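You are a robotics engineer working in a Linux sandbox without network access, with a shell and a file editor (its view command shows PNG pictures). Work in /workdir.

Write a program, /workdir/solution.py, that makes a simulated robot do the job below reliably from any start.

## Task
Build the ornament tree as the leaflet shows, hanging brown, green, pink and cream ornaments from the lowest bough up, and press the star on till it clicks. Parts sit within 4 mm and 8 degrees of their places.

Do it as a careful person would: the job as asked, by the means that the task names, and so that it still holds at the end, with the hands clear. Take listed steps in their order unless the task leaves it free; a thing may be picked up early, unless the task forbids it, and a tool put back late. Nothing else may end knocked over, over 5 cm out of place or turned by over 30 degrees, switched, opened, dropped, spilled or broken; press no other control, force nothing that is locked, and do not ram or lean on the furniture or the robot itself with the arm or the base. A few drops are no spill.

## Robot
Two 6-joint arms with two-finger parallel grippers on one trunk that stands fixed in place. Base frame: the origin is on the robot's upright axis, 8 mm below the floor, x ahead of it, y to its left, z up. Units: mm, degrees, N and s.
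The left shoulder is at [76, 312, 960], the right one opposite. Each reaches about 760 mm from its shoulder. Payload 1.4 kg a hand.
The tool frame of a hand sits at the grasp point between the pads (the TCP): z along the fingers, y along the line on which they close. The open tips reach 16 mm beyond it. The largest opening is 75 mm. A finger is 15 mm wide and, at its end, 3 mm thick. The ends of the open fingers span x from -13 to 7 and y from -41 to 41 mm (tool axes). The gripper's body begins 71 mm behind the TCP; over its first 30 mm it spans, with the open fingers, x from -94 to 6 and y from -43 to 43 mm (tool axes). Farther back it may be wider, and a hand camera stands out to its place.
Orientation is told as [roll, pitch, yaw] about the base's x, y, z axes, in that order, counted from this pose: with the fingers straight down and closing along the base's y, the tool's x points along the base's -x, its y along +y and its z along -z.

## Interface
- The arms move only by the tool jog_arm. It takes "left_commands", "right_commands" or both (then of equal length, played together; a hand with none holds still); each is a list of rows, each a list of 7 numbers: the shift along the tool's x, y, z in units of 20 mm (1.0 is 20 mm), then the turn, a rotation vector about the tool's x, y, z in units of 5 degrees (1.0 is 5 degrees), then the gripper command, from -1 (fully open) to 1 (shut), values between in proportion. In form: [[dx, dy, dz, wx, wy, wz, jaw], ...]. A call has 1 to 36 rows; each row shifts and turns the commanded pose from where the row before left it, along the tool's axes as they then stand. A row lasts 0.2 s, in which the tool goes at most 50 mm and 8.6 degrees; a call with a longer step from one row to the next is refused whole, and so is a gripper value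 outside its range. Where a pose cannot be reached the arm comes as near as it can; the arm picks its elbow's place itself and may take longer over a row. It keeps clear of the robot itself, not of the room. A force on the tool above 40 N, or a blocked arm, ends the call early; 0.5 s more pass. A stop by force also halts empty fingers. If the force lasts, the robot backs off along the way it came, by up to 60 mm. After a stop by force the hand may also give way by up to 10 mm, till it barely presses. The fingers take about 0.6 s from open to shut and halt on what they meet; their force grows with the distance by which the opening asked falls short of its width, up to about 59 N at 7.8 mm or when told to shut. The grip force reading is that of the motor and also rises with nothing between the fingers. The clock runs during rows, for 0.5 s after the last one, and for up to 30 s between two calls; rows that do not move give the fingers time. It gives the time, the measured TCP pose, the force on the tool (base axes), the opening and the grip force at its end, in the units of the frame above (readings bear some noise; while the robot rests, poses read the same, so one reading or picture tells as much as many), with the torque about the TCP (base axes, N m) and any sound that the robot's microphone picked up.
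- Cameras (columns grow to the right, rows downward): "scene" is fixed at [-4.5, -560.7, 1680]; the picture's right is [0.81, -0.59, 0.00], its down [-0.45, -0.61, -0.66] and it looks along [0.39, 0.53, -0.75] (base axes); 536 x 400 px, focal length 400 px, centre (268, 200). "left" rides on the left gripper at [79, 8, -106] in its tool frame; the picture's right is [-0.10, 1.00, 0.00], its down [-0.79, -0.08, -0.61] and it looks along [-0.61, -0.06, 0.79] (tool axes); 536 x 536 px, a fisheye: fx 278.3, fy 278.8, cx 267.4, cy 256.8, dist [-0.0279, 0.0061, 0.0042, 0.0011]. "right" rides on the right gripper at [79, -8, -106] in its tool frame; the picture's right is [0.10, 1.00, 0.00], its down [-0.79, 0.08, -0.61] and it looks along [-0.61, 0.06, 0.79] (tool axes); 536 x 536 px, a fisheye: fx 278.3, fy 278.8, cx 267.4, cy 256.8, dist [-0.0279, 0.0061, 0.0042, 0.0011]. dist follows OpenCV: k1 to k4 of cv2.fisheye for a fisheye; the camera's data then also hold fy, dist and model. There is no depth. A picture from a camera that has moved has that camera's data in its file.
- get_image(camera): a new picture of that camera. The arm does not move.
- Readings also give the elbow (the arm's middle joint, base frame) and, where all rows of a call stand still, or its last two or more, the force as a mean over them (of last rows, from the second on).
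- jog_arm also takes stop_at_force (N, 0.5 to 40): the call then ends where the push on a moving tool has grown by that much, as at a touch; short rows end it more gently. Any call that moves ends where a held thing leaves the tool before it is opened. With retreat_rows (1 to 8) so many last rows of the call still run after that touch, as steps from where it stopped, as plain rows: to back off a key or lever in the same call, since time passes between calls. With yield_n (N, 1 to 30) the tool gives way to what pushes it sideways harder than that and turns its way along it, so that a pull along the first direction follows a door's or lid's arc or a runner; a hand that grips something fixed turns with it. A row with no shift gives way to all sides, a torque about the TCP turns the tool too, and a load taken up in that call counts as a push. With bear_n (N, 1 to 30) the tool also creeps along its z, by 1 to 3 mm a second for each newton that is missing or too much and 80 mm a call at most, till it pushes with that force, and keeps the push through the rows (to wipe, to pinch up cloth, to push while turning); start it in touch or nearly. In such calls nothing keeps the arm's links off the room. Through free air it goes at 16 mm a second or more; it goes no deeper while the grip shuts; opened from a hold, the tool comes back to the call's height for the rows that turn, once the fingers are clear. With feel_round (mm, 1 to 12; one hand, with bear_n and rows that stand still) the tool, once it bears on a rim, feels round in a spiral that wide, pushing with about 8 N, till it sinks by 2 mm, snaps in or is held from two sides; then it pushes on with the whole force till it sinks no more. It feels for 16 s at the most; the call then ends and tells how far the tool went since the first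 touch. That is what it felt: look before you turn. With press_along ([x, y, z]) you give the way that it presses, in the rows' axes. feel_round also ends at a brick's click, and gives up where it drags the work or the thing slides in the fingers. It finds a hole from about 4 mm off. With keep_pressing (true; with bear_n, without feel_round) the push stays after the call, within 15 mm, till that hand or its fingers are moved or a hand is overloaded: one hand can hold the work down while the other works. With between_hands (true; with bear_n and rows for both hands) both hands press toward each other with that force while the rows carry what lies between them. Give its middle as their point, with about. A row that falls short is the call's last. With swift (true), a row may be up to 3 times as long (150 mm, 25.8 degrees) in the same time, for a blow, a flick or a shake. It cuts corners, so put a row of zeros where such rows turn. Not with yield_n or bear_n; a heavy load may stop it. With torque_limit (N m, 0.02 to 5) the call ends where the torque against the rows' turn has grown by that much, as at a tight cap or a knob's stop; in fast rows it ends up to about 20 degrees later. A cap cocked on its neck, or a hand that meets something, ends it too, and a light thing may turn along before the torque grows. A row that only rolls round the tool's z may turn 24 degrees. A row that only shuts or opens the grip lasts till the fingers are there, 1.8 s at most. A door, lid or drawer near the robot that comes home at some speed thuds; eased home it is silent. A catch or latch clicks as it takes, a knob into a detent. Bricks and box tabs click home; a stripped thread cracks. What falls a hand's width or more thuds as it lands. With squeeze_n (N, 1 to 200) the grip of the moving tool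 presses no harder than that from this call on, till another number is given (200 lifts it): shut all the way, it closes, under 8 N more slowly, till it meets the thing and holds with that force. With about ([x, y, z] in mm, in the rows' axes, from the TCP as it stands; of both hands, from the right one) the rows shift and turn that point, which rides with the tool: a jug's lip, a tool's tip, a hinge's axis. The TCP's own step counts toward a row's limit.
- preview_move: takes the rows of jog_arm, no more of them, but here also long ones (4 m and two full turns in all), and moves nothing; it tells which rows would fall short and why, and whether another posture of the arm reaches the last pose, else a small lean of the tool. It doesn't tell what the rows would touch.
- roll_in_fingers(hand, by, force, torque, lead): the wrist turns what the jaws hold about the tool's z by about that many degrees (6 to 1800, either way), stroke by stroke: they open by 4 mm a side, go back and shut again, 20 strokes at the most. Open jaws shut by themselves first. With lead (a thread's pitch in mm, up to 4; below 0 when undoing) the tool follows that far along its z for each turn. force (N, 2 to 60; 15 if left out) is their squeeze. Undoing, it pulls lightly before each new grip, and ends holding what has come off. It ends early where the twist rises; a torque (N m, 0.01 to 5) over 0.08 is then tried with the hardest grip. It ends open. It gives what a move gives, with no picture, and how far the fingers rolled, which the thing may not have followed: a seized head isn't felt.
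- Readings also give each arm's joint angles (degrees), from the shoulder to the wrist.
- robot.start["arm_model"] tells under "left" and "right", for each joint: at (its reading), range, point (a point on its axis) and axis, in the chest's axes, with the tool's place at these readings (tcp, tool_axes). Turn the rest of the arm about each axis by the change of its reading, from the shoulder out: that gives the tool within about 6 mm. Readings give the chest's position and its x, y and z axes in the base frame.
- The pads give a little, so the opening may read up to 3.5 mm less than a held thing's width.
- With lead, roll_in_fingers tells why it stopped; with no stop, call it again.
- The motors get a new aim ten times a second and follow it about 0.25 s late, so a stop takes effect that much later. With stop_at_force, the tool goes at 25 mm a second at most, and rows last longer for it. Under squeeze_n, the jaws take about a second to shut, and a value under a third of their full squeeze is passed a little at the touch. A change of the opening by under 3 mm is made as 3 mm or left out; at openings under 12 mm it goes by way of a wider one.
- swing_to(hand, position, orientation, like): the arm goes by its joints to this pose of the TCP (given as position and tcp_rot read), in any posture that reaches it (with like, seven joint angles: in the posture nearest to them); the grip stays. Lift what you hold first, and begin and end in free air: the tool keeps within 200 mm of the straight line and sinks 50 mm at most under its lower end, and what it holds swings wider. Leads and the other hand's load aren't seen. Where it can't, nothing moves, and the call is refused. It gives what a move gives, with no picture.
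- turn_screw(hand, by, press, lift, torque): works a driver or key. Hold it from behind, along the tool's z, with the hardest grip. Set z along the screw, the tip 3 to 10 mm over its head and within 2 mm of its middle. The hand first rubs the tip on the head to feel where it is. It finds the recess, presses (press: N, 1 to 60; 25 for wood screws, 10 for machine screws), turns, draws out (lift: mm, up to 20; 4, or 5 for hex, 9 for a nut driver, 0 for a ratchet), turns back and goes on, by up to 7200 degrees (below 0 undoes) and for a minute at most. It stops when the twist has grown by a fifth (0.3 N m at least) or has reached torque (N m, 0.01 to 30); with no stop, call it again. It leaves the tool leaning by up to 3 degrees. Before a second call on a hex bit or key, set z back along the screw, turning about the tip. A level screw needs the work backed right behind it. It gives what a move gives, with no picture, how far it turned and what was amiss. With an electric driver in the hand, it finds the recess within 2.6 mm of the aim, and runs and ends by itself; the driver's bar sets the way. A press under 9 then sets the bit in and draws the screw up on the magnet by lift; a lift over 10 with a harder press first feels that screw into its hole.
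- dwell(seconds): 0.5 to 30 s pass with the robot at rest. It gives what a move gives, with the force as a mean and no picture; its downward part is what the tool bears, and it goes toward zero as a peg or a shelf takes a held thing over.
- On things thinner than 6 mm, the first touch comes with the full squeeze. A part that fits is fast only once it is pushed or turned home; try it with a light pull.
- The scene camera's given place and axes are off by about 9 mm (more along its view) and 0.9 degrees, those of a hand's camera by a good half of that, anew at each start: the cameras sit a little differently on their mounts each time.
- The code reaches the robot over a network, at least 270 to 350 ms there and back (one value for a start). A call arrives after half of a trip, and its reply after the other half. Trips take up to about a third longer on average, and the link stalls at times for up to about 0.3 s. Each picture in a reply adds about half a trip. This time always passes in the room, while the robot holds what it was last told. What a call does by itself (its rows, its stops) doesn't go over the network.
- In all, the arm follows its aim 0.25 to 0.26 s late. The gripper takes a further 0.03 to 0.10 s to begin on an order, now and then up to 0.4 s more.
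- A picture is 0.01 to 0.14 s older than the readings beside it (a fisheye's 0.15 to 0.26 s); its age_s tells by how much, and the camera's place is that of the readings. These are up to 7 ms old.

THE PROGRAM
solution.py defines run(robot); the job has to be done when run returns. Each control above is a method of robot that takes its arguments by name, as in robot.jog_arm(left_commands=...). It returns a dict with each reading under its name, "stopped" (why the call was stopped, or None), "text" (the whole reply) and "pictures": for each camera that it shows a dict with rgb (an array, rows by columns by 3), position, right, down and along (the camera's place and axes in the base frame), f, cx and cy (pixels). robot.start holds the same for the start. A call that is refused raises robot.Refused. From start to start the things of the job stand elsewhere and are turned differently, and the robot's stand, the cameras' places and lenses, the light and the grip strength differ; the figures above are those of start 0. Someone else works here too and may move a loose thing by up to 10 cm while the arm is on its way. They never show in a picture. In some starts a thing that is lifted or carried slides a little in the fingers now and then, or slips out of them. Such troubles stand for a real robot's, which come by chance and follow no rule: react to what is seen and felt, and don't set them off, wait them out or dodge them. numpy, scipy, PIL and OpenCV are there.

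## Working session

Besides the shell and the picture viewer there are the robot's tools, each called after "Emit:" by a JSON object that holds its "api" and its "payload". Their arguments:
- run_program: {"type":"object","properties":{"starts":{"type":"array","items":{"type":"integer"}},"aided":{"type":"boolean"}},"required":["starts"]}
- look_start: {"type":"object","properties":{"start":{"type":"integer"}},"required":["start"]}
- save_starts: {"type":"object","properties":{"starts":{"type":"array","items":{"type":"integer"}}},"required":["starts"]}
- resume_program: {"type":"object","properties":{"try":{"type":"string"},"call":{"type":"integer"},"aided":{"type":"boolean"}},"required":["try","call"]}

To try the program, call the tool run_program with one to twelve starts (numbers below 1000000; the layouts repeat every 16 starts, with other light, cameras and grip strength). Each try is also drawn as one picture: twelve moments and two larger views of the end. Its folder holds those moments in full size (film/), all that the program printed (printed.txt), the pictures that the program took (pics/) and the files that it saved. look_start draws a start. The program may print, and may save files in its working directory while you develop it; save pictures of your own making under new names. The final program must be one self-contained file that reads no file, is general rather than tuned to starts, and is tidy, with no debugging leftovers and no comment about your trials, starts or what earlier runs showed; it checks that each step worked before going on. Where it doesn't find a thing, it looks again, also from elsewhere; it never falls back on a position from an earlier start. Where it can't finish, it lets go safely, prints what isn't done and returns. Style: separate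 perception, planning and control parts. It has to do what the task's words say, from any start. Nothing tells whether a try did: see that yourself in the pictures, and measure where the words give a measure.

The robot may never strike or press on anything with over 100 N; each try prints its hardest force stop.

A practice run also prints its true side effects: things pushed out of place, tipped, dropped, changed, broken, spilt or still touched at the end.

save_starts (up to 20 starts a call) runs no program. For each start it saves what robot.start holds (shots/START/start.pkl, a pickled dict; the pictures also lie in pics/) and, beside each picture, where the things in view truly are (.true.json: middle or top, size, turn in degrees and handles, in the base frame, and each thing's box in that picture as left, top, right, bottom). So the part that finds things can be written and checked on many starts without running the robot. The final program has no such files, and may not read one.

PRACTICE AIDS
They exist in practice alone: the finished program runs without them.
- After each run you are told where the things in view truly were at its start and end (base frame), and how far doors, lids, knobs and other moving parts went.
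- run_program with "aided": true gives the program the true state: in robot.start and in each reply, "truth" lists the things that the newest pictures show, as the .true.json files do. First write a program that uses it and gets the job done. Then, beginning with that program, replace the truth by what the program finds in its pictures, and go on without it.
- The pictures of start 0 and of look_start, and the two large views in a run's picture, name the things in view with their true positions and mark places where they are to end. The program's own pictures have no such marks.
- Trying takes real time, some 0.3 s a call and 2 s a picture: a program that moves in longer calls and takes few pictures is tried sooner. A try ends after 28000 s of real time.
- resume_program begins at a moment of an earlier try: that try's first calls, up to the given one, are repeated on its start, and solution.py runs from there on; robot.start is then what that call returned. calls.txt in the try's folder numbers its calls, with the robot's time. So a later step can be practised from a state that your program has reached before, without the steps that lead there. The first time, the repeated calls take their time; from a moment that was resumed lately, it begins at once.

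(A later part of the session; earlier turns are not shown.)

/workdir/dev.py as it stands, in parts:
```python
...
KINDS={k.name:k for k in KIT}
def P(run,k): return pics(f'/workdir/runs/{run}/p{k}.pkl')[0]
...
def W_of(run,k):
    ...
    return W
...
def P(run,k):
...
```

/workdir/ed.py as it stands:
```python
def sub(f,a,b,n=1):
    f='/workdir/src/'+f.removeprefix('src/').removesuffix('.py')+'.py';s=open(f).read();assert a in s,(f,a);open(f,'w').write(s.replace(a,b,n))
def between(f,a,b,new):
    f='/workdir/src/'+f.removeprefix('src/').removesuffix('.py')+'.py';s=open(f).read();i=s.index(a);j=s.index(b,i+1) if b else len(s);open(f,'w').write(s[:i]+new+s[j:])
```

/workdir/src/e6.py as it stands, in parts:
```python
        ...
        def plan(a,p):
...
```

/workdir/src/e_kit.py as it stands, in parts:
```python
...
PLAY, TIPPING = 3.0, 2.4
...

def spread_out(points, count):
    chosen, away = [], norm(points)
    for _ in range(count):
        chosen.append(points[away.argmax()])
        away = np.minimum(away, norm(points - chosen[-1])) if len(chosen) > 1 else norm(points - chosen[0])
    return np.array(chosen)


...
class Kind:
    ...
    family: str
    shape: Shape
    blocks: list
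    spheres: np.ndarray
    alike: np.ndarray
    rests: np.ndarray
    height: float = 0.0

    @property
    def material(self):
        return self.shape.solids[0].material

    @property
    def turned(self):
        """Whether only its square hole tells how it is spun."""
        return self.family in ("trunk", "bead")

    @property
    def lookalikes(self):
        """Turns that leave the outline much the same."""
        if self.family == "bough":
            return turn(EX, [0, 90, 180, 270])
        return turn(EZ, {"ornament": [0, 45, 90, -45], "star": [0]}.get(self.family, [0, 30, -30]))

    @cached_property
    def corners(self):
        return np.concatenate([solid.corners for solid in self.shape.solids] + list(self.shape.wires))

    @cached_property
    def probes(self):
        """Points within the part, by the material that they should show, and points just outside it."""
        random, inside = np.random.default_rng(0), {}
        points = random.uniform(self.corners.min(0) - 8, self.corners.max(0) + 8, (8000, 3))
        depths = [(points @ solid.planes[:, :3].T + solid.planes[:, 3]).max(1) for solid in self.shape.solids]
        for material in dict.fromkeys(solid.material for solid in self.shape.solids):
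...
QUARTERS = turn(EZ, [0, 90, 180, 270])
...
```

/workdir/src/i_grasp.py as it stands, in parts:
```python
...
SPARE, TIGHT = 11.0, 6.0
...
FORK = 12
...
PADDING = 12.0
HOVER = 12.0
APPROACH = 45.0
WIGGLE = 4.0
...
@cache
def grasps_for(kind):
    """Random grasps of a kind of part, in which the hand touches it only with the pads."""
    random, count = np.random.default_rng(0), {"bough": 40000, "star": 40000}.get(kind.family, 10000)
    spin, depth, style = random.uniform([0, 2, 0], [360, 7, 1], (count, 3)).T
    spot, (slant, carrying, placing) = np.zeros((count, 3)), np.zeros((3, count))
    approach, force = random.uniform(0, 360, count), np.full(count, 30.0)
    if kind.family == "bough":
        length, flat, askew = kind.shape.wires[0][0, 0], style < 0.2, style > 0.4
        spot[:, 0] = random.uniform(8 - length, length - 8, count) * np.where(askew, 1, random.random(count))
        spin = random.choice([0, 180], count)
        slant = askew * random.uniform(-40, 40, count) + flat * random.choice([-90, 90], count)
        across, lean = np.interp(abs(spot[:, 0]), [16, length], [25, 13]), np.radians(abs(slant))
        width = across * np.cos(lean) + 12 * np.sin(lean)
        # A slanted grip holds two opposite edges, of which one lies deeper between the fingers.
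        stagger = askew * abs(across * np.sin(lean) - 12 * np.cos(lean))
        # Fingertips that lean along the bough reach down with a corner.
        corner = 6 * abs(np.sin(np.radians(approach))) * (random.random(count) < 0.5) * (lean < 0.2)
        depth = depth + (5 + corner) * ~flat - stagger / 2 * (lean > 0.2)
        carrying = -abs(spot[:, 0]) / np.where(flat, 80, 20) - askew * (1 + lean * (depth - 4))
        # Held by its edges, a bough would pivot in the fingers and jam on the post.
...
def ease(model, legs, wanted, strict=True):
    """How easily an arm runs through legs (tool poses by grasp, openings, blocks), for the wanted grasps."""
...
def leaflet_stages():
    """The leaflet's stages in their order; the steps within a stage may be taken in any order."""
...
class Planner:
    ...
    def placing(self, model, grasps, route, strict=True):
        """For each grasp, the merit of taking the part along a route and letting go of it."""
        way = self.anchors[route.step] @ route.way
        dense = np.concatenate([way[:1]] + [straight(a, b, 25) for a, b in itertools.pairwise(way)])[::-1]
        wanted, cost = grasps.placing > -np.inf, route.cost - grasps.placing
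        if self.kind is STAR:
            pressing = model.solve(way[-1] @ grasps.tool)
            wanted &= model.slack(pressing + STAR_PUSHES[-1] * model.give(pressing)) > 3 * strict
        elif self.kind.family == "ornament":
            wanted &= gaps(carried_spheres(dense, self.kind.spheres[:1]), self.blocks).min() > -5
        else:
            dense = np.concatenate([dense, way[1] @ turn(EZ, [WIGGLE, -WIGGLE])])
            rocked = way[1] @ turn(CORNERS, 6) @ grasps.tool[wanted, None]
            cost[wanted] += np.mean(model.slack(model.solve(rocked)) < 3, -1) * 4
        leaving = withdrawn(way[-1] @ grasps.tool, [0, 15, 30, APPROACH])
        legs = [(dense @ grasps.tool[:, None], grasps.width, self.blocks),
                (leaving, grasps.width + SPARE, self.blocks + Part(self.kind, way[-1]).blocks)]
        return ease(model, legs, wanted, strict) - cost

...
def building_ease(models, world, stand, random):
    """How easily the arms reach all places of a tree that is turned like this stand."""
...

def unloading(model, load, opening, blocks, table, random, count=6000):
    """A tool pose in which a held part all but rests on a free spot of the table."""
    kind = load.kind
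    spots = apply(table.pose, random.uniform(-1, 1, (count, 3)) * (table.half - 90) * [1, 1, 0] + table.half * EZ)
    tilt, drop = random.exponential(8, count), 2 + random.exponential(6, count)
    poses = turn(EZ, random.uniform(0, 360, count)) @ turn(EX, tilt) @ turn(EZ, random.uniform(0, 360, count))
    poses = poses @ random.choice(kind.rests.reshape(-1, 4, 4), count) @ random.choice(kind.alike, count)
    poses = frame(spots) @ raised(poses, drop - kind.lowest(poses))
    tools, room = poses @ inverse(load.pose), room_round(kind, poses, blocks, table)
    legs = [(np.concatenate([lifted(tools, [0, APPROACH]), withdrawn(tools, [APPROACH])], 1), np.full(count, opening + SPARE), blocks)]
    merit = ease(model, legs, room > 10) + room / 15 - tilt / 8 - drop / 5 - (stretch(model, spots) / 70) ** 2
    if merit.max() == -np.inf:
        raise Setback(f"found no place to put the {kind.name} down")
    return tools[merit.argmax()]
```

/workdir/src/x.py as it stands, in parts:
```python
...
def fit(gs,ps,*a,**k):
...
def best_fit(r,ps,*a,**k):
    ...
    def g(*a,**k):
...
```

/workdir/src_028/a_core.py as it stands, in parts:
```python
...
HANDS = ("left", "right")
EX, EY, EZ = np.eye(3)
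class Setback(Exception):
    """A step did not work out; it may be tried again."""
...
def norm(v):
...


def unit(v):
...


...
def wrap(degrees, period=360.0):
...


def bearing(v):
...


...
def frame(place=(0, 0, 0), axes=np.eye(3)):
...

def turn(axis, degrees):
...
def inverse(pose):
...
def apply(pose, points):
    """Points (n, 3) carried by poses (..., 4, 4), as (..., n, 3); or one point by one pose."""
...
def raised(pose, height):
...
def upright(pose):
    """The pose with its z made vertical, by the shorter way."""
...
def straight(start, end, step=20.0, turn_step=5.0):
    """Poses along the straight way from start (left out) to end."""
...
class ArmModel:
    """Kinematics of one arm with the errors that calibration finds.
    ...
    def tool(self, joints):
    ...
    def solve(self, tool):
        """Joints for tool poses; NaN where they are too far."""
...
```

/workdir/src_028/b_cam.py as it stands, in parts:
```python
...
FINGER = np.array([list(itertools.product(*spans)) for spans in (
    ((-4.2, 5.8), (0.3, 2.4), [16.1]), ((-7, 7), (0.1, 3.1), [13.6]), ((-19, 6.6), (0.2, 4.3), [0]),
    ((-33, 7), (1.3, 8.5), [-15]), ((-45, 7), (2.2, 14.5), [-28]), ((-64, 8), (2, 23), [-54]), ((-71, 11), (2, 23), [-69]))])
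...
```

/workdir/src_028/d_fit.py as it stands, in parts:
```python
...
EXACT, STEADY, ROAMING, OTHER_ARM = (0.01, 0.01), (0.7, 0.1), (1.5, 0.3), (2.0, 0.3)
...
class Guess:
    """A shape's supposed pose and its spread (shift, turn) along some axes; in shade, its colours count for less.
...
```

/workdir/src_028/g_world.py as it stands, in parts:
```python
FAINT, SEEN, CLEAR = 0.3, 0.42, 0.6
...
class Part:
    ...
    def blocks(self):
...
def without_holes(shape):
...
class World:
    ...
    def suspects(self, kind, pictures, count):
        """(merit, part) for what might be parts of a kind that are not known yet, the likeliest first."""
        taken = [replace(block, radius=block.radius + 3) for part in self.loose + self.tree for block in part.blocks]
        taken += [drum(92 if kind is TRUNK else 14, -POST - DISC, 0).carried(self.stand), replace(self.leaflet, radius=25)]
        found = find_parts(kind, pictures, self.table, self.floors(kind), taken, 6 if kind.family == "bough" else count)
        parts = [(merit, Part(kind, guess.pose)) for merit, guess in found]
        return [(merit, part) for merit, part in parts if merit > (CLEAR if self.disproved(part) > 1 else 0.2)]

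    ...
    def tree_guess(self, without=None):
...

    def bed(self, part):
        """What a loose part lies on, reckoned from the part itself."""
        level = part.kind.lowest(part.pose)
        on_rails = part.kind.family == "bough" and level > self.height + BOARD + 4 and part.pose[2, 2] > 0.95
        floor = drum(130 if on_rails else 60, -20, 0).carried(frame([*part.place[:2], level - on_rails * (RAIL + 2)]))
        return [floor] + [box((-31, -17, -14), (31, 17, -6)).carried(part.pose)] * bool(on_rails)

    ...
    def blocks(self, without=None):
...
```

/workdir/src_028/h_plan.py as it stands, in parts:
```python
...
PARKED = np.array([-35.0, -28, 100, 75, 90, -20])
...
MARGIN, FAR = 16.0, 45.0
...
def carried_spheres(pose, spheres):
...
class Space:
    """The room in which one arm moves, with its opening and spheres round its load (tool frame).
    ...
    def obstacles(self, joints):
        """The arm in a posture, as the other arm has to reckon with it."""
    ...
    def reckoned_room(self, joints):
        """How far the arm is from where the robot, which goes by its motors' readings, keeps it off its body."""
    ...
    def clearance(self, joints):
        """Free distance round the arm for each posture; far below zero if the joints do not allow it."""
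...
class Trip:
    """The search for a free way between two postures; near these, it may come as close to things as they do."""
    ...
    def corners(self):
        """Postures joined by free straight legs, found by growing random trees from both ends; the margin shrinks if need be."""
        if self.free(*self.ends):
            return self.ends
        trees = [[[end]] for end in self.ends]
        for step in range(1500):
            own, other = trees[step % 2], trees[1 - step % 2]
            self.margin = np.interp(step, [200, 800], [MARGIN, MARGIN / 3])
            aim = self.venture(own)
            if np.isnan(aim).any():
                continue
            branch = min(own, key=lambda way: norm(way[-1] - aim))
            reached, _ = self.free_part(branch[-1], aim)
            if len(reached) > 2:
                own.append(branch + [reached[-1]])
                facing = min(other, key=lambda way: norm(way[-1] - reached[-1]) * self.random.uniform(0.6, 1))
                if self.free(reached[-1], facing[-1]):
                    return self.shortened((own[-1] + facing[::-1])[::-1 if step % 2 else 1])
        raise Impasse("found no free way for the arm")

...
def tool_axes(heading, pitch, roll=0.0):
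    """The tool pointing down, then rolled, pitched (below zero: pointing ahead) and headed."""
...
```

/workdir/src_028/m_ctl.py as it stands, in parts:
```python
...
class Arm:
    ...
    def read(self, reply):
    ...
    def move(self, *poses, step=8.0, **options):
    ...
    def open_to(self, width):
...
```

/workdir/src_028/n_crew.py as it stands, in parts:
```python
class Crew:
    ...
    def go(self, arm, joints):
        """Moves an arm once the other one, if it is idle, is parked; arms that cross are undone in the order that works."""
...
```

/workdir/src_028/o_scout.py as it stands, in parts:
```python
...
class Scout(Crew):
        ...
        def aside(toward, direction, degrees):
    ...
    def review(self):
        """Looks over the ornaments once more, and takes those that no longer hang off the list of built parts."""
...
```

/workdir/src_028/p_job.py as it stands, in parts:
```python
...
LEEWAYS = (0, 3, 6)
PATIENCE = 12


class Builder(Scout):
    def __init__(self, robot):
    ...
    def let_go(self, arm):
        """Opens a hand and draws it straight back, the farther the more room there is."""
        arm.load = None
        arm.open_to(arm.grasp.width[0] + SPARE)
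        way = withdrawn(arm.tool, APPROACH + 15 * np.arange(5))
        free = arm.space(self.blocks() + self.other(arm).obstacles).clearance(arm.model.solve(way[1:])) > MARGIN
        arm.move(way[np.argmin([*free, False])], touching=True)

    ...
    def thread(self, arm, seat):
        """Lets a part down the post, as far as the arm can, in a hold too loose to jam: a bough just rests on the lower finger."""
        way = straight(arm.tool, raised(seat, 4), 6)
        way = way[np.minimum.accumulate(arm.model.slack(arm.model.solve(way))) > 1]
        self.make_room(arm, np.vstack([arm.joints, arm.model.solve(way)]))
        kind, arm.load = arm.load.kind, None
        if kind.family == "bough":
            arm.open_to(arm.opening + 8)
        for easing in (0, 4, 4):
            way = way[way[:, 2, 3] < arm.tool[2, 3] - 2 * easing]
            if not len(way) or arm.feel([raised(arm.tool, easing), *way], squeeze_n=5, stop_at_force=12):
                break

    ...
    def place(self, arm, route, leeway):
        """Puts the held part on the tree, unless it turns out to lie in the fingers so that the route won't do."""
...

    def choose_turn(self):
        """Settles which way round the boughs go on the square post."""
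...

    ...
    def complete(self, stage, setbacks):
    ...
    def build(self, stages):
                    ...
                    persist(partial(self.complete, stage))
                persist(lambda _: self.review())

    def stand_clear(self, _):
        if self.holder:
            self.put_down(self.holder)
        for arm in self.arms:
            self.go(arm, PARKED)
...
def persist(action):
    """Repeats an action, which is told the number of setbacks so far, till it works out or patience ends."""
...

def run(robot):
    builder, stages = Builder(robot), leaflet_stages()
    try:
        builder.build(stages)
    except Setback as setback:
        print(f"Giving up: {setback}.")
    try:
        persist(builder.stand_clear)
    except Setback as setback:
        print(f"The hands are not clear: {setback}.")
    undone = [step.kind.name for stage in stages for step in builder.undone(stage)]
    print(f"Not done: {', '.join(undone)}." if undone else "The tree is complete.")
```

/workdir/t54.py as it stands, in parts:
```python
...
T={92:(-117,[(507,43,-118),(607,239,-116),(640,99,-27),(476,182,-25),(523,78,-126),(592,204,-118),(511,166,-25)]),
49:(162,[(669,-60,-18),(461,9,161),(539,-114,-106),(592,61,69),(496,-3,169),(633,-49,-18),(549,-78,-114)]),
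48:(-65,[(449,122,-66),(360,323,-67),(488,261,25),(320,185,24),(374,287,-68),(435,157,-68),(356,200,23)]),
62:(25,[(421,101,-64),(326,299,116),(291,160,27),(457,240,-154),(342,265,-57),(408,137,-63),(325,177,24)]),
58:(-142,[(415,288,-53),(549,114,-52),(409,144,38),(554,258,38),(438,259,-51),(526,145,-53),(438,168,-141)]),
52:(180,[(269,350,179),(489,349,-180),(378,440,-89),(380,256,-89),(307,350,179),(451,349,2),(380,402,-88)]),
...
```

View /workdir/v/d.png

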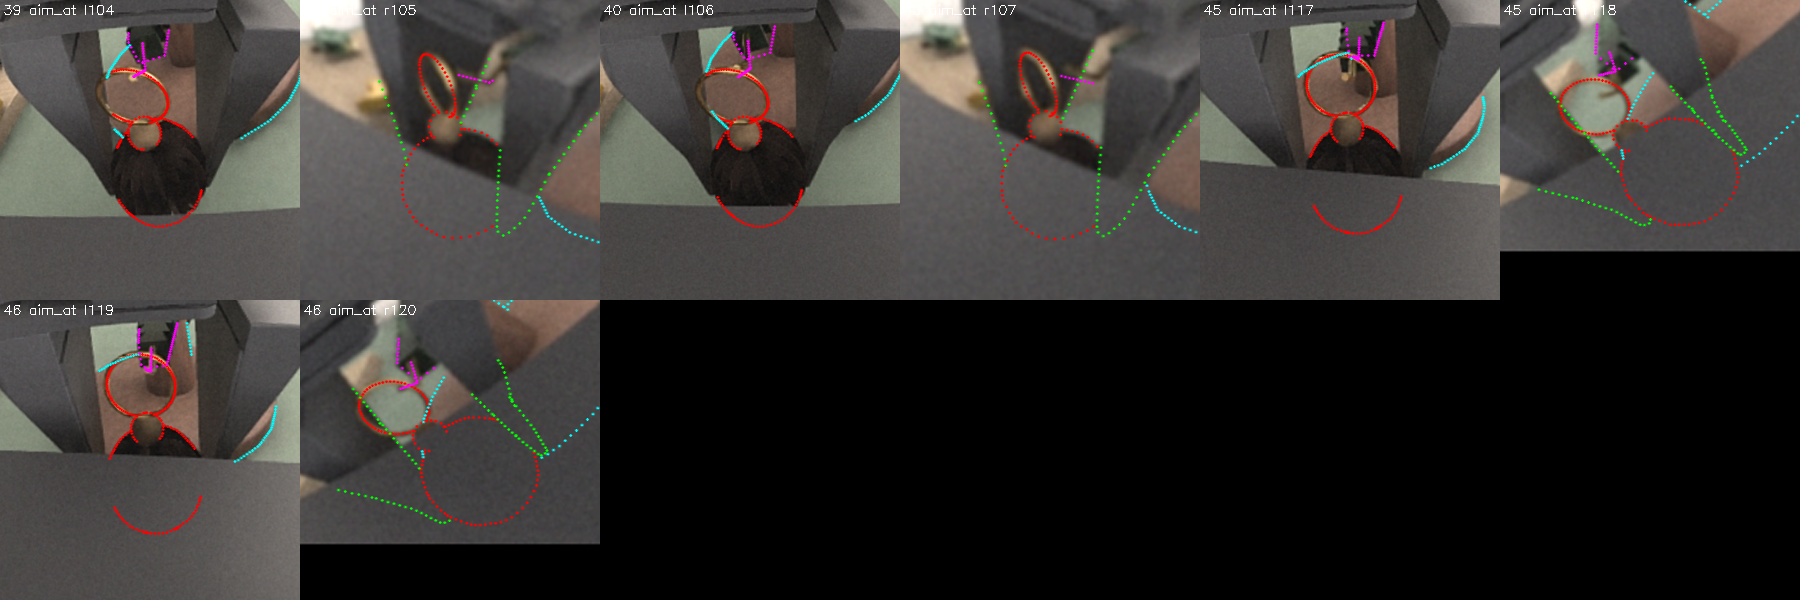

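```bash
cd /workdir; sed -n '/^def building_ease/,/^def room_round/p' src/i_grasp.py; cat >> dev.py <<'EOF'
def models_of(run):
    M={}
    for k in range(24,200):
        p=P(run,k);M[p.hand]=ArmModel(p.hand,p.errors)
        if len(M)==2: return [M[h] for h in HANDS]
EOF
cat > t61.py <<'EOF'
exec(open('dev.py').read())
run='030_start72';M=models_of(run);W=W_of(run,1)
for s in range(3): print([building_ease(M,W,W.stand@q,np.random.default_rng(s)) for q in QUARTERS[:2]],bearing(W.stand[:3,0]))
W=W_of(run,3);a=P(run,104);kind=KINDS[a.load[0]];W.loose=[p for p in W.loose if p.kind is not kind]
sp=Space(M[0],W.blocks()+Space(M[1],[]).obstacles(PARKED),a.opening,carried_spheres(a.load[1],kind.spheres))
q=np.array([32.9, 15.3, 133.8, 46.6, 102.8, 50.8]);T=M[0].tool(q);print(T[:3,3],(T@a.load[1])[:3,3],M[0].error['offset'],M[0].error['base'])
for d in (EZ,EY,-EY,unit(EY+EZ),unit(EZ-EY),unit(EX+2*EY),unit(EX-2*EY)):
    J=M[0].solve(frame(np.arange(0,100,10)[:,None]*d)@T);print(d,sp.clearance(J).round(),sp.reckoned_room(J).round())
for s in range(4):
    t=time.time()
    try: w=Trip(sp,q,np.array([53.9, 51.3, 60.6, 56.6, 122.5, -62.7]),np.random.default_rng(s)).corners();print(len(w),time.time()-t)
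    except Setback: print('no',time.time()-t)
EOF
timeout 500 python3 t61.py
```

```text
def building_ease(models, world, stand, random):
    """How easily the arms reach all places of a tree that is turned like this stand."""
    blocks, total = world.blocks(), 0.0
    for step in itertools.chain(*leaflet_stages()):
        if step.kind.family in ("bough", "ornament"):
            planner = Planner(models, {step: stand}, blocks, world.table, random)
            total += max(*(planner.placeable(model).max() for model in models), -10)
            if step.kind.family == "ornament" and gaps(carried_spheres(stand @ step.way, step.kind.spheres), world.blocks()).min() < 0:
                total -= 50
        blocks = blocks + Part(step.kind, stand @ step.way[-1]).blocks
    return total


def room_round(kind, poses, blocks, table):
[np.float64(-16.70535053248451), np.float64(-22.9843635654578)] 11.253038985305661
[np.float64(-16.70535053248451), np.float64(-22.9843635654578)] 11.253038985305661
[np.float64(-16.70535053248451), np.float64(-22.9843635654578)] 11.253038985305661
[206.59 208.43 807.51] [203.53 209.81 803.06] [ 0.6  -0.47  0.72 -1.92  0.53 -4.87] [-3.45  0.04 -1.48]
[0. 0. 1.] [ 4.  1. -1. -5. -5. -3.  1. 11. 20. 21.] [14. 14. 14. 14. 14. 14. 16. 19. 25. 31.]
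[0. 1. 0.] [  4.  -6. -11. -11.  -5. -14. -26. -39. -31. -17.] [14. 14. 14. 14. 14. 13. 13. 13. 13.  6.]
[-0. -1. -0.] [ 4.  8.  1. -7. -0.  6. 14. 15. 15. 15.] [14. 14. 14. 14. 14. 15. 15. 15. 15. 15.]
[0.   0.71 0.71] [  4.  -6. -12.  -5.   3.   5.  -4. -13. -22. -25.] [14. 14. 14. 14. 14. 13. 13. 13. 14. 16.]
[ 0.   -0.71  0.71] [ 4.  6. -0. -4. -2.  3.  8. 15. 16. 18.] [14. 14. 14. 14. 14. 14. 14. 15. 16. 18.]
[0.45 0.89 0.  ] [  4.  -6. -11. -11. -11. -19. -30. -37. -29. -18.] [14. 18. 23. 27. 31. 34. 35. 36. 37. 38.]
[ 0.45 -0.89  0.  ] [ 4.  4. -1. -9. -8.  1.  9. 18. 27. 35.] [14. 19. 23. 28. 32. 34. 34. 35. 36. 38.]
4 6.252233505249023
4 6.925439119338989
4 5.630802392959595
4 6.65372109413147
```

```bash
cd /workdir; cat > t62.py <<'EOF'
exec(open('dev.py').read())
import copy as cp
from t54 import T
G={f'028_start{s}':(y,[o[:2] for o in O[:6]]) for s,(y,O) in T.items()}
for s,y,*O in [(53,-176,389,301,402,82,304,184,487,199,392,263,401,119),(54,113,429,247,227,161,292,287,364,118,263,174,394,233),(59,-110,374,-43,449,163,325,91,498,27,386,-7,436,128),(63,-175,481,59,459,277,379,157,562,177,465,240,477,97),(77,131,332,248,476,82,473,226,336,103,356,218,451,110),(82,4,462,395,479,176,562,291,379,279,466,357,477,213),(67,-110,343,47,552,-22,417,-75,479,98,379,35,516,-9),(72,-173,449,223,229,208,327,306,352,124,267,208,410,223),(78,25,275,154,475,246,338,283,413,115,310,170,440,230),(108,-112,476,95,556,299,602,162,431,230,547,262,487,132)]: G[f'030_start{s}']=(y,np.reshape(O,(6,2)))
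if __name__=='__main__':
 for run,(y,O) in G.items():
  if run.startswith(sys.argv[1]):
    O=np.array(O,float);tr=wrap(np.degrees(np.arctan2(*(O[::2]-O[1::2]).T[::-1]))-y,90)
    W=W_of(run,17);limbs=[p for p in W.built.values() if p.kind.family=='bough'];a=np.array([wrap(bearing((W.stand@p.pose)[:3,0])-y,90) for p in limbs])
    n=len(glob.glob(f'runs/{run}/p[0-9]*.pkl'));ps=[P(run,j) for j in range(n-4,n)]
    tree=W.tree_guess();ps=fit([tree],ps,8,ROAMING)
    W2=cp.copy(W);W2.built={s:p for s,p in W.built.items() if p not in limbs};W2.stand=tree.pose
    gs=[Guess(without_holes(p.kind.shape),tree.pose@upright(p.pose),(.7,.7,1,.7,1,3),shade=.1) for p in limbs]
    fit([*gs,W2.tree_guess()],ps,6);b=np.array([wrap(bearing(g.pose[:3,0])-y,90) for g in gs])
    print(run,'true',tr.round(1),'model',(a-np.median(a)).round(1),'%.1f'%np.median(a),'joint',(b-np.median(b)).round(1),'%.1f'%np.median(b),flush=True)
EOF
(timeout 500 python3 t62.py 028 > /tmp/a.txt 2>&1 &); timeout 500 python3 t62.py 030; sleep 3; cat /tmp/a.txt; cat t52.py; sed -n '/^def twist_between/,/^$/p;/^def upright/,/^$/p;/^def wrap/,/^$/p;/^def apply/,/^$/p;/^class Block/,/def distance/p' src/a_core.py
```

```text
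030_start53 true [-0.6  0.7 -0.4] model [-0.1  0.3 -0.3  0.1] 0.2 joint [-0.2  0.2 -0.4  0.5] 0.1
030_start54 true [0.1 0.1 1.2] model [-0.1  0.1 -0.4  0.7] -0.7 joint [-0.2  0.2 -0.4  0.5] -0.7
030_start59 true [-0.  -0.3 -0.3] model [-0.6  0.4 -0.4  0.5] 0.5 joint [-0.6  0.4 -0.4  0.6] 0.5
030_start63 true [ 0.8  1.2 -0.2] model [-0.9  1.4  0.1 -0.1] 0.9 joint [-0.5  1.5  0.1 -0.1] 1.0
030_start77 true [-0.1  0.9  0.3] model [-1.   0.3 -0.3  0.9] 0.3 joint [-0.9  0.4 -0.4  1. ] 0.3
030_start82 true [ 0.4 -0.2  0.4] model [-0.9  0.1 -0.1  0.2] 0.0 joint [-0.9  0.2 -0.1  0.1] 0.1
030_start67 true [1.7 0.3 2.2] model [ 1.3 -1.4  1.2 -1.2] 0.9 joint [ 1.6 -1.3  1.2 -1.2] 0.9
030_start72 true [-3.1  0.8 -1. ] model [-1.5 -0.   0.6  0. ] -0.9 joint [-1.5 -0.   0.7  0. ] -0.9
030_start78 true [-0.3 -0.9 -0.2] model [-0.3  0.2 -0.2  0.3] 0.3 joint [-0.2  0.3 -0.2  0.2] 0.2
030_start108 true [ 0.6  0.3 -2.8] model [ 0.2  0.1 -2.  -0.1] -0.5 joint [ 0.4  0.1 -2.  -0.1] -0.6
028_start92 true [-0.   0.2 -1.7] model [-0.1  0.1 -1.   0.4] -1.0 joint [ 0.2 -0.2 -1.4  0.2] -0.8
028_start49 true [-0.4  1.2 -0.6] model [-0.5  0.5  0.9 -0.5] 0.7 joint [-0.7  0.6  0.9 -0.6] 0.7
028_start48 true [-1.1 -0.7  0.1] model [-0.9 -0.2  1.2  0.2] 0.7 joint [-1.  -0.1  1.2  0.1] 0.7
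028_start62 true [0.6 0.7 2.3] model [-0.1  0.1  1.7 -0.1] 0.9 joint [-0.5  0.1  1.5 -0.1] 0.9
028_start58 true [-0.4  0.2 -0.3] model [-0.2  0.1  0.2 -0.1] -1.0 joint [-0.2  0.1  0.1 -0.1] -0.9
028_start52 true [-0.3  0.6 -0.4] model [-0.   0.2 -0.   0. ] 0.4 joint [-0.   0.1  0.  -0.1] 0.4
028_start51 true [ 3.  -0.1 -0.7] model [ 2.4 -0.2  0.2 -0.7] -0.4 joint [ 2.8 -0.3  0.3 -0.9] -0.4
028_start55 true [-1.5 -0.2  0.1] model [-1.2  0.3 -0.3  0.4] -0.5 joint [-1.1  0.4 -0.4  0.4] -0.5
028_start56 true [-0.4 -1.1  0.4] model [-0.   0.7  0.  -0. ] -0.6 joint [ 0.   0.2 -0.  -0. ] -0.5
028_start57 true [ 0.5 -0.2 -0.5] model [-0.  -0.1  0.5  0. ] 0.9 joint [-0.2  0.1  0.3 -0.1] 0.9
exec(open('dev.py').read())
rng=np.random.default_rng(0)
for s in map(int,sys.argv[1:]):
    W=snapped(s);Ms=[ArmModel(h) for h in HANDS];W.built={};t=time.process_time()
    W.stand=max(W.stand@QUARTERS[:2],key=lambda st:building_ease(Ms,W,st,rng));row=[]
    for stage in leaflet_stages():
        for _ in stage:
            steps=[x for x in stage if x not in W.built];c=[p for p in W.loose if p.kind is steps[0].kind]
            if not c: W.built[steps[0]]=Part(steps[0].kind,steps[0].way[-1]);row.append('?');continue
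            part=min(c,key=lambda p:norm(p.place-W.stand[:3,3]))
            for lw in LEEWAYS:
                pl=Planner(Ms,{x:W.anchor(x) for x in steps},W.blocks(part),W.table,rng,lw);r=pl.pick(part,W.bed(part))
                if r: break
            ro=r and pl.route_for(r[1],r[2]);st=ro.step if ro else steps[0]
            row.append(part.kind.name[:2]+('XXX' if not r else '%.1f'%-r[0]+'*'*(lw//3)+('' if ro else 'p')+('T' if r[3]==TIGHT else '')))
            W.loose.remove(part);W.built[st]=Part(st.kind,st.way[-1])
    print(s,*row,round(time.process_time()-t),flush=True)
def wrap(degrees, period=360.0):
    return (degrees + period / 2) % period - period / 2

def apply(pose, points):
    """Points (n, 3) carried by poses (..., 4, 4), as (..., n, 3); or one point by one pose."""
    points = np.asarray(points, float)
    shift = pose[..., None, :3, 3] if points.ndim > 1 else pose[..., :3, 3]
    return points @ np.swapaxes(pose[..., :3, :3], -1, -2) + shift

def twist_between(start, end):
    return np.concatenate([end[..., :3, 3] - start[..., :3, 3], rotation_vector(end @ inverse(start))], -1)

def upright(pose):
    """The pose with its z made vertical, by the shorter way."""
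    return frame(pose[:3, 3], axes_along(EZ * np.sign(pose[2, 2]), pose[:3, 0]))

class Block:
    """An obstacle: a box, or a cylinder about z, grown by a radius."""

    pose: np.ndarray
    half: tuple = (0, 0, 0)
    radius: float = 0.0
    cylinder: bool = False

    def distance(self, points):
```

```bash
cd /workdir; cp -r src src_030; (timeout 570 python3 t52.py 12 3 8 > /tmp/old1.txt 2>&1 &) ; sleep 5; cat > /tmp/e.py <<'EOF'
from ed import *
sub('e_kit','''def spread_out(''','''def widened(blocks, by):
    return [replace(block, radius=block.radius + by) for block in blocks]


def spread_out(''')
sub('g_world','''[replace(block, radius=block.radius + 3) for part in self.loose + self.tree for block in part.blocks]''','''widened((block for part in self.loose + self.tree for block in part.blocks), 3)''')
sub('g_world','''    def bed(self, part):''','''    @property
    def boughs(self):
        return [part for part in self.tree if part.kind.family == "bough"]

    def swivels(self, square):
        """By how much each bough on the tree is turned from lying along or across a bearing."""
        return [wrap(bearing(limb.pose[:3, 0]) - square, 90) for limb in self.boughs]

    def square_bearing(self):
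        """The bearing of the post's faces, which the boughs tell better than the post itself."""
        rough = bearing(self.stand[:3, 0])
        return rough + np.median(self.swivels(rough))

    def askew(self, square, tolerance):
        """(bough, swivel), from the lowest up, for those whose play on the post takes their hooks too far aside."""
        return [(limb, swivel) for limb, swivel in zip(self.boughs, self.swivels(square))
                if np.degrees(tolerance / limb.kind.shape.wires[0][1, 0]) < abs(swivel) < 2 * PLAY]

    def bed(self, part):''')
sub('h_plan','''        for step in range(1500):''','''        for step in range(1800):''')
sub('h_plan','''np.interp(step, [200, 800], [MARGIN, MARGIN / 3])''','''np.interp(step, [200, 800, 1300], [MARGIN, MARGIN / 3, MARGIN / 7])''')
sub('i_grasp','''HOVER = 12.0
''','''# The room that a hand keeps from the tree if it can: a bough swivels at the lightest touch.
BERTH = 6.0
HOVER = 12.0
''')
sub('i_grasp','''        wanted, cost = grasps.placing > -np.inf, route.cost - grasps.placing
''','''        wanted, cost, berth = grasps.placing > -np.inf, route.cost - grasps.placing, 0
''')
sub('i_grasp','''self.blocks).min() > -5
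''','''self.blocks).min() > -5
            berth = max(BERTH - self.leeway, 0)
''')
sub('i_grasp','''grasps.width + SPARE, self.blocks + Part(''','''grasps.width + SPARE, widened(self.blocks, berth) + Part(''')
sub('i_grasp','''def unloading(''','''def nudging(model, limb, swivel, blocks, random, count=8000):
    """(merit, tool poses): how a fingertip comes up to the side of a bough on the tree and pushes it back by its swivel."""
    length, sense, opening = limb.kind.shape.wires[0][0, 0], -np.sign(swivel), np.full(count, FORK)
    ends = limb.pose @ turn(EZ, -swivel) @ random.choice(limb.kind.alike, count)
    out, low, pitch, roll, spin = random.uniform([0.5, 0, -110, -80, -115], [0.9, 6, 0, 80, 115], (count, 5)).T
    tips, way = (ends @ frame(np.outer(out * length, EX) - np.outer(low, EZ)))[:, :3, 3], sense * ends[:, :3, 1]
    tools = frame(tips) @ tool_axes(bearing(tips - model.base[:3, 3]), pitch, roll) @ turn(EZ, spin) @ frame(-16 * EZ)
    edges = np.linspace(FINGER[:3], FINGER[1:4], 8).reshape(-1, 3) + FORK / 2 * EY
    x, y, z = apply(inverse(ends) @ tools, np.vstack([edges, edges * [1, -1, 1]])).T
    overlap = np.where(abs(z) < 5.5, sense * y + breadth(limb.kind, x) / 2, -FAR).max(0)
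    tools = frame(-(overlap[:, None] + [APPROACH, 30, 15, 0])[..., None] * way[:, None]) @ tools[:, None]
    merit = ease(model, [(tools, opening, widened(blocks, BERTH)), (tools[:, :3], opening, limb.blocks)], overlap > 5)
    merit += 3 * out + 2 * np.sum(tools[:, 0, :3, 2] * way, -1)
    return merit.max(), tools[merit.argmax(), [0, 2, 3]]


def unloading(''')
sub('i_grasp','''np.interp(abs(spot[:, 0]), [16, length], [25, 13])''','''breadth(kind, spot[:, 0])''')
sub('i_grasp','''@cache
def grasps_for(''','''def breadth(limb, along):
    return np.interp(abs(along), [16, limb.shape.wires[0][0, 0]], [25, 13])


@cache
def grasps_for(''')
sub('p_job','''        way = straight(arm.tool, raised(seat, 4), 6)
''','''        flat = arm.load.kind.family == "bough"
        way = straight(arm.tool, raised(seat, -1 if flat else 4), 6)
''')
sub('p_job','''        kind, arm.load = arm.load.kind, None
        if kind.family == "bough":
''','''        arm.load = None
        if flat:
''')
sub('p_job','''    def choose_turn(self):''','''    def nudge(self, limb, swivel):
        """Pushes a bough on the tree back by its swivel, if a hand can get at it."""
        world = self.world
        blocks = [block for block in world.blocks() if norm(block.pose[:3, 3] - limb.place) > limb.kind.height / 2 or block.cylinder]
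        plans = [(*nudging(arm.model, limb, swivel, blocks, self.random), arm) for arm in self.arms]
        merit, tools, arm = max(plans, key=lambda plan: plan[0])
        if merit > -np.inf:
            arm.open_to(FORK)
            self.go(arm, arm.model.solve(tools[0]))
            picture = arm.picture()
            tree = best_fit([replace(world.tree_guess(), spread=(4, 4, 3, 0.2, 0.2, 0.2))], [picture], 8, EXACT)
            if tree.merit < FAINT:
                raise Setback("the tree is not to be seen")
            start, near, end = tree.pose @ inverse(world.stand) @ tools
            arm.move(near, step=5)
            arm.move(end, step=2)
            arm.move(start, touching=True)

    def straighten(self):
        """Squares the boughs that have swivelled on the post; each takes those above it along, so the lowest goes first."""
        square = self.world.square_bearing()
        for _ in range(8):
            if askew := self.world.askew(square, 0.6 * TOLERANCE):
                persist(lambda _: self.nudge(*askew[0]))
                persist(lambda _: self.review())
        if askew := self.world.askew(square, TOLERANCE):
            raise Setback(f"the {askew[0][0].kind.name} does not lie square")

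    def choose_turn(self):''')
sub('p_job','''                persist(lambda _: self.review())

    def stand_clear''','''                persist(lambda _: self.review())
                self.straighten()
        if any(map(self.undone, stages)):
            raise Setback("the ornaments do not stay on")

    def stand_clear''')
sub('p_job','PATIENCE = 12\n','PATIENCE = 12\n# How far a part may sit from its place.\nTOLERANCE = 4.0\n')
s=open('src/p_job.py').read();s=s[:s.index('def run(robot):')]+'''def run(robot):
    builder, stages = Builder(robot), leaflet_stages()
    try:
        builder.build(stages)
        print("The tree is complete.")
    except Setback as setback:
        undone = [step.kind.name for stage in stages for step in builder.undone(stage)]
        print(f"Giving up: {setback}. Not done: {', '.join(undone) or 'checking and squaring the finished tree'}.")
    try:
        persist(builder.stand_clear)
    except Setback as setback:
        print(f"The hands are not clear: {setback}.")
'''
open('src/p_job.py','w').write(s)
EOF
PYTHONPATH=. python3 /tmp/e.py; grep -n "\.tree\b\|blocks(" src/[a-z]_*.py | cut -c1-170
```

```text
src/g_world.py:16:    def blocks(self):
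src/g_world.py:108:        return KIT[kind] - sum(part.kind is kind for part in self.loose + self.tree)
src/g_world.py:111:        return all(norm(place - part.place) > 24 for part in self.loose + self.tree)
src/g_world.py:118:        taken = widened((block for part in self.loose + self.tree for block in part.blocks), 3)
src/g_world.py:213:        return [part for part in self.tree if part.kind.family == "bough"]
src/g_world.py:240:    def blocks(self, without=None):
src/g_world.py:241:        parts = [block for part in self.loose + self.tree if part is not without for block in part.blocks]
src/i_grasp.py:360:    blocks, total = world.blocks(), 0.0
src/i_grasp.py:365:            if step.kind.family == "ornament" and gaps(carried_spheres(stand @ step.way, step.kind.spheres), world.blocks()).min() < 0:
src/n_crew.py:20:    def blocks(self, without=None):
src/n_crew.py:21:        return self.world.blocks(without) if self.world else ROBOT_BODY + UNEXPLORED
src/n_crew.py:33:            space = arm.space(self.blocks() + other)
src/n_crew.py:61:        space = arm.space([*self.blocks(), *keep_off, *(other.obstacles if other.load else [])])
src/n_crew.py:62:        screens = self.blocks(without) + (Space(other.model, [], other.opening).obstacles(other.joints) if other.load else [])
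src/o_scout.py:31:                for joints in postures[arm.space(self.blocks()).clearance(postures) > 0]:
src/p_job.py:23:        return Planner([arm.model for arm in self.arms], anchors, world.blocks(without), world.table, self.random, leeway, caprice)
src/p_job.py:41:        free = arm.space(self.blocks() + self.other(arm).obstacles).clearance(arm.model.solve(way[1:])) > MARGIN
src/p_job.py:63:        plans = [(*shoving(arm.model, part, world.blocks(part), world.bed(part), world.table, self.random), arm) for arm in self.arms]
src/p_job.py:92:        poses, room = arm.model.tool(postures) @ arm.load.pose, arm.space(self.blocks()).clearance(postures)
src/p_job.py:119:        tool = unloading(arm.model, load, arm.opening, self.blocks(), self.world.table, self.random)
src/p_job.py:285:        blocks = [block for block in world.blocks() if norm(block.pose[:3, 3] - limb.place) > limb.kind.height / 2 or block.cylinder]
```

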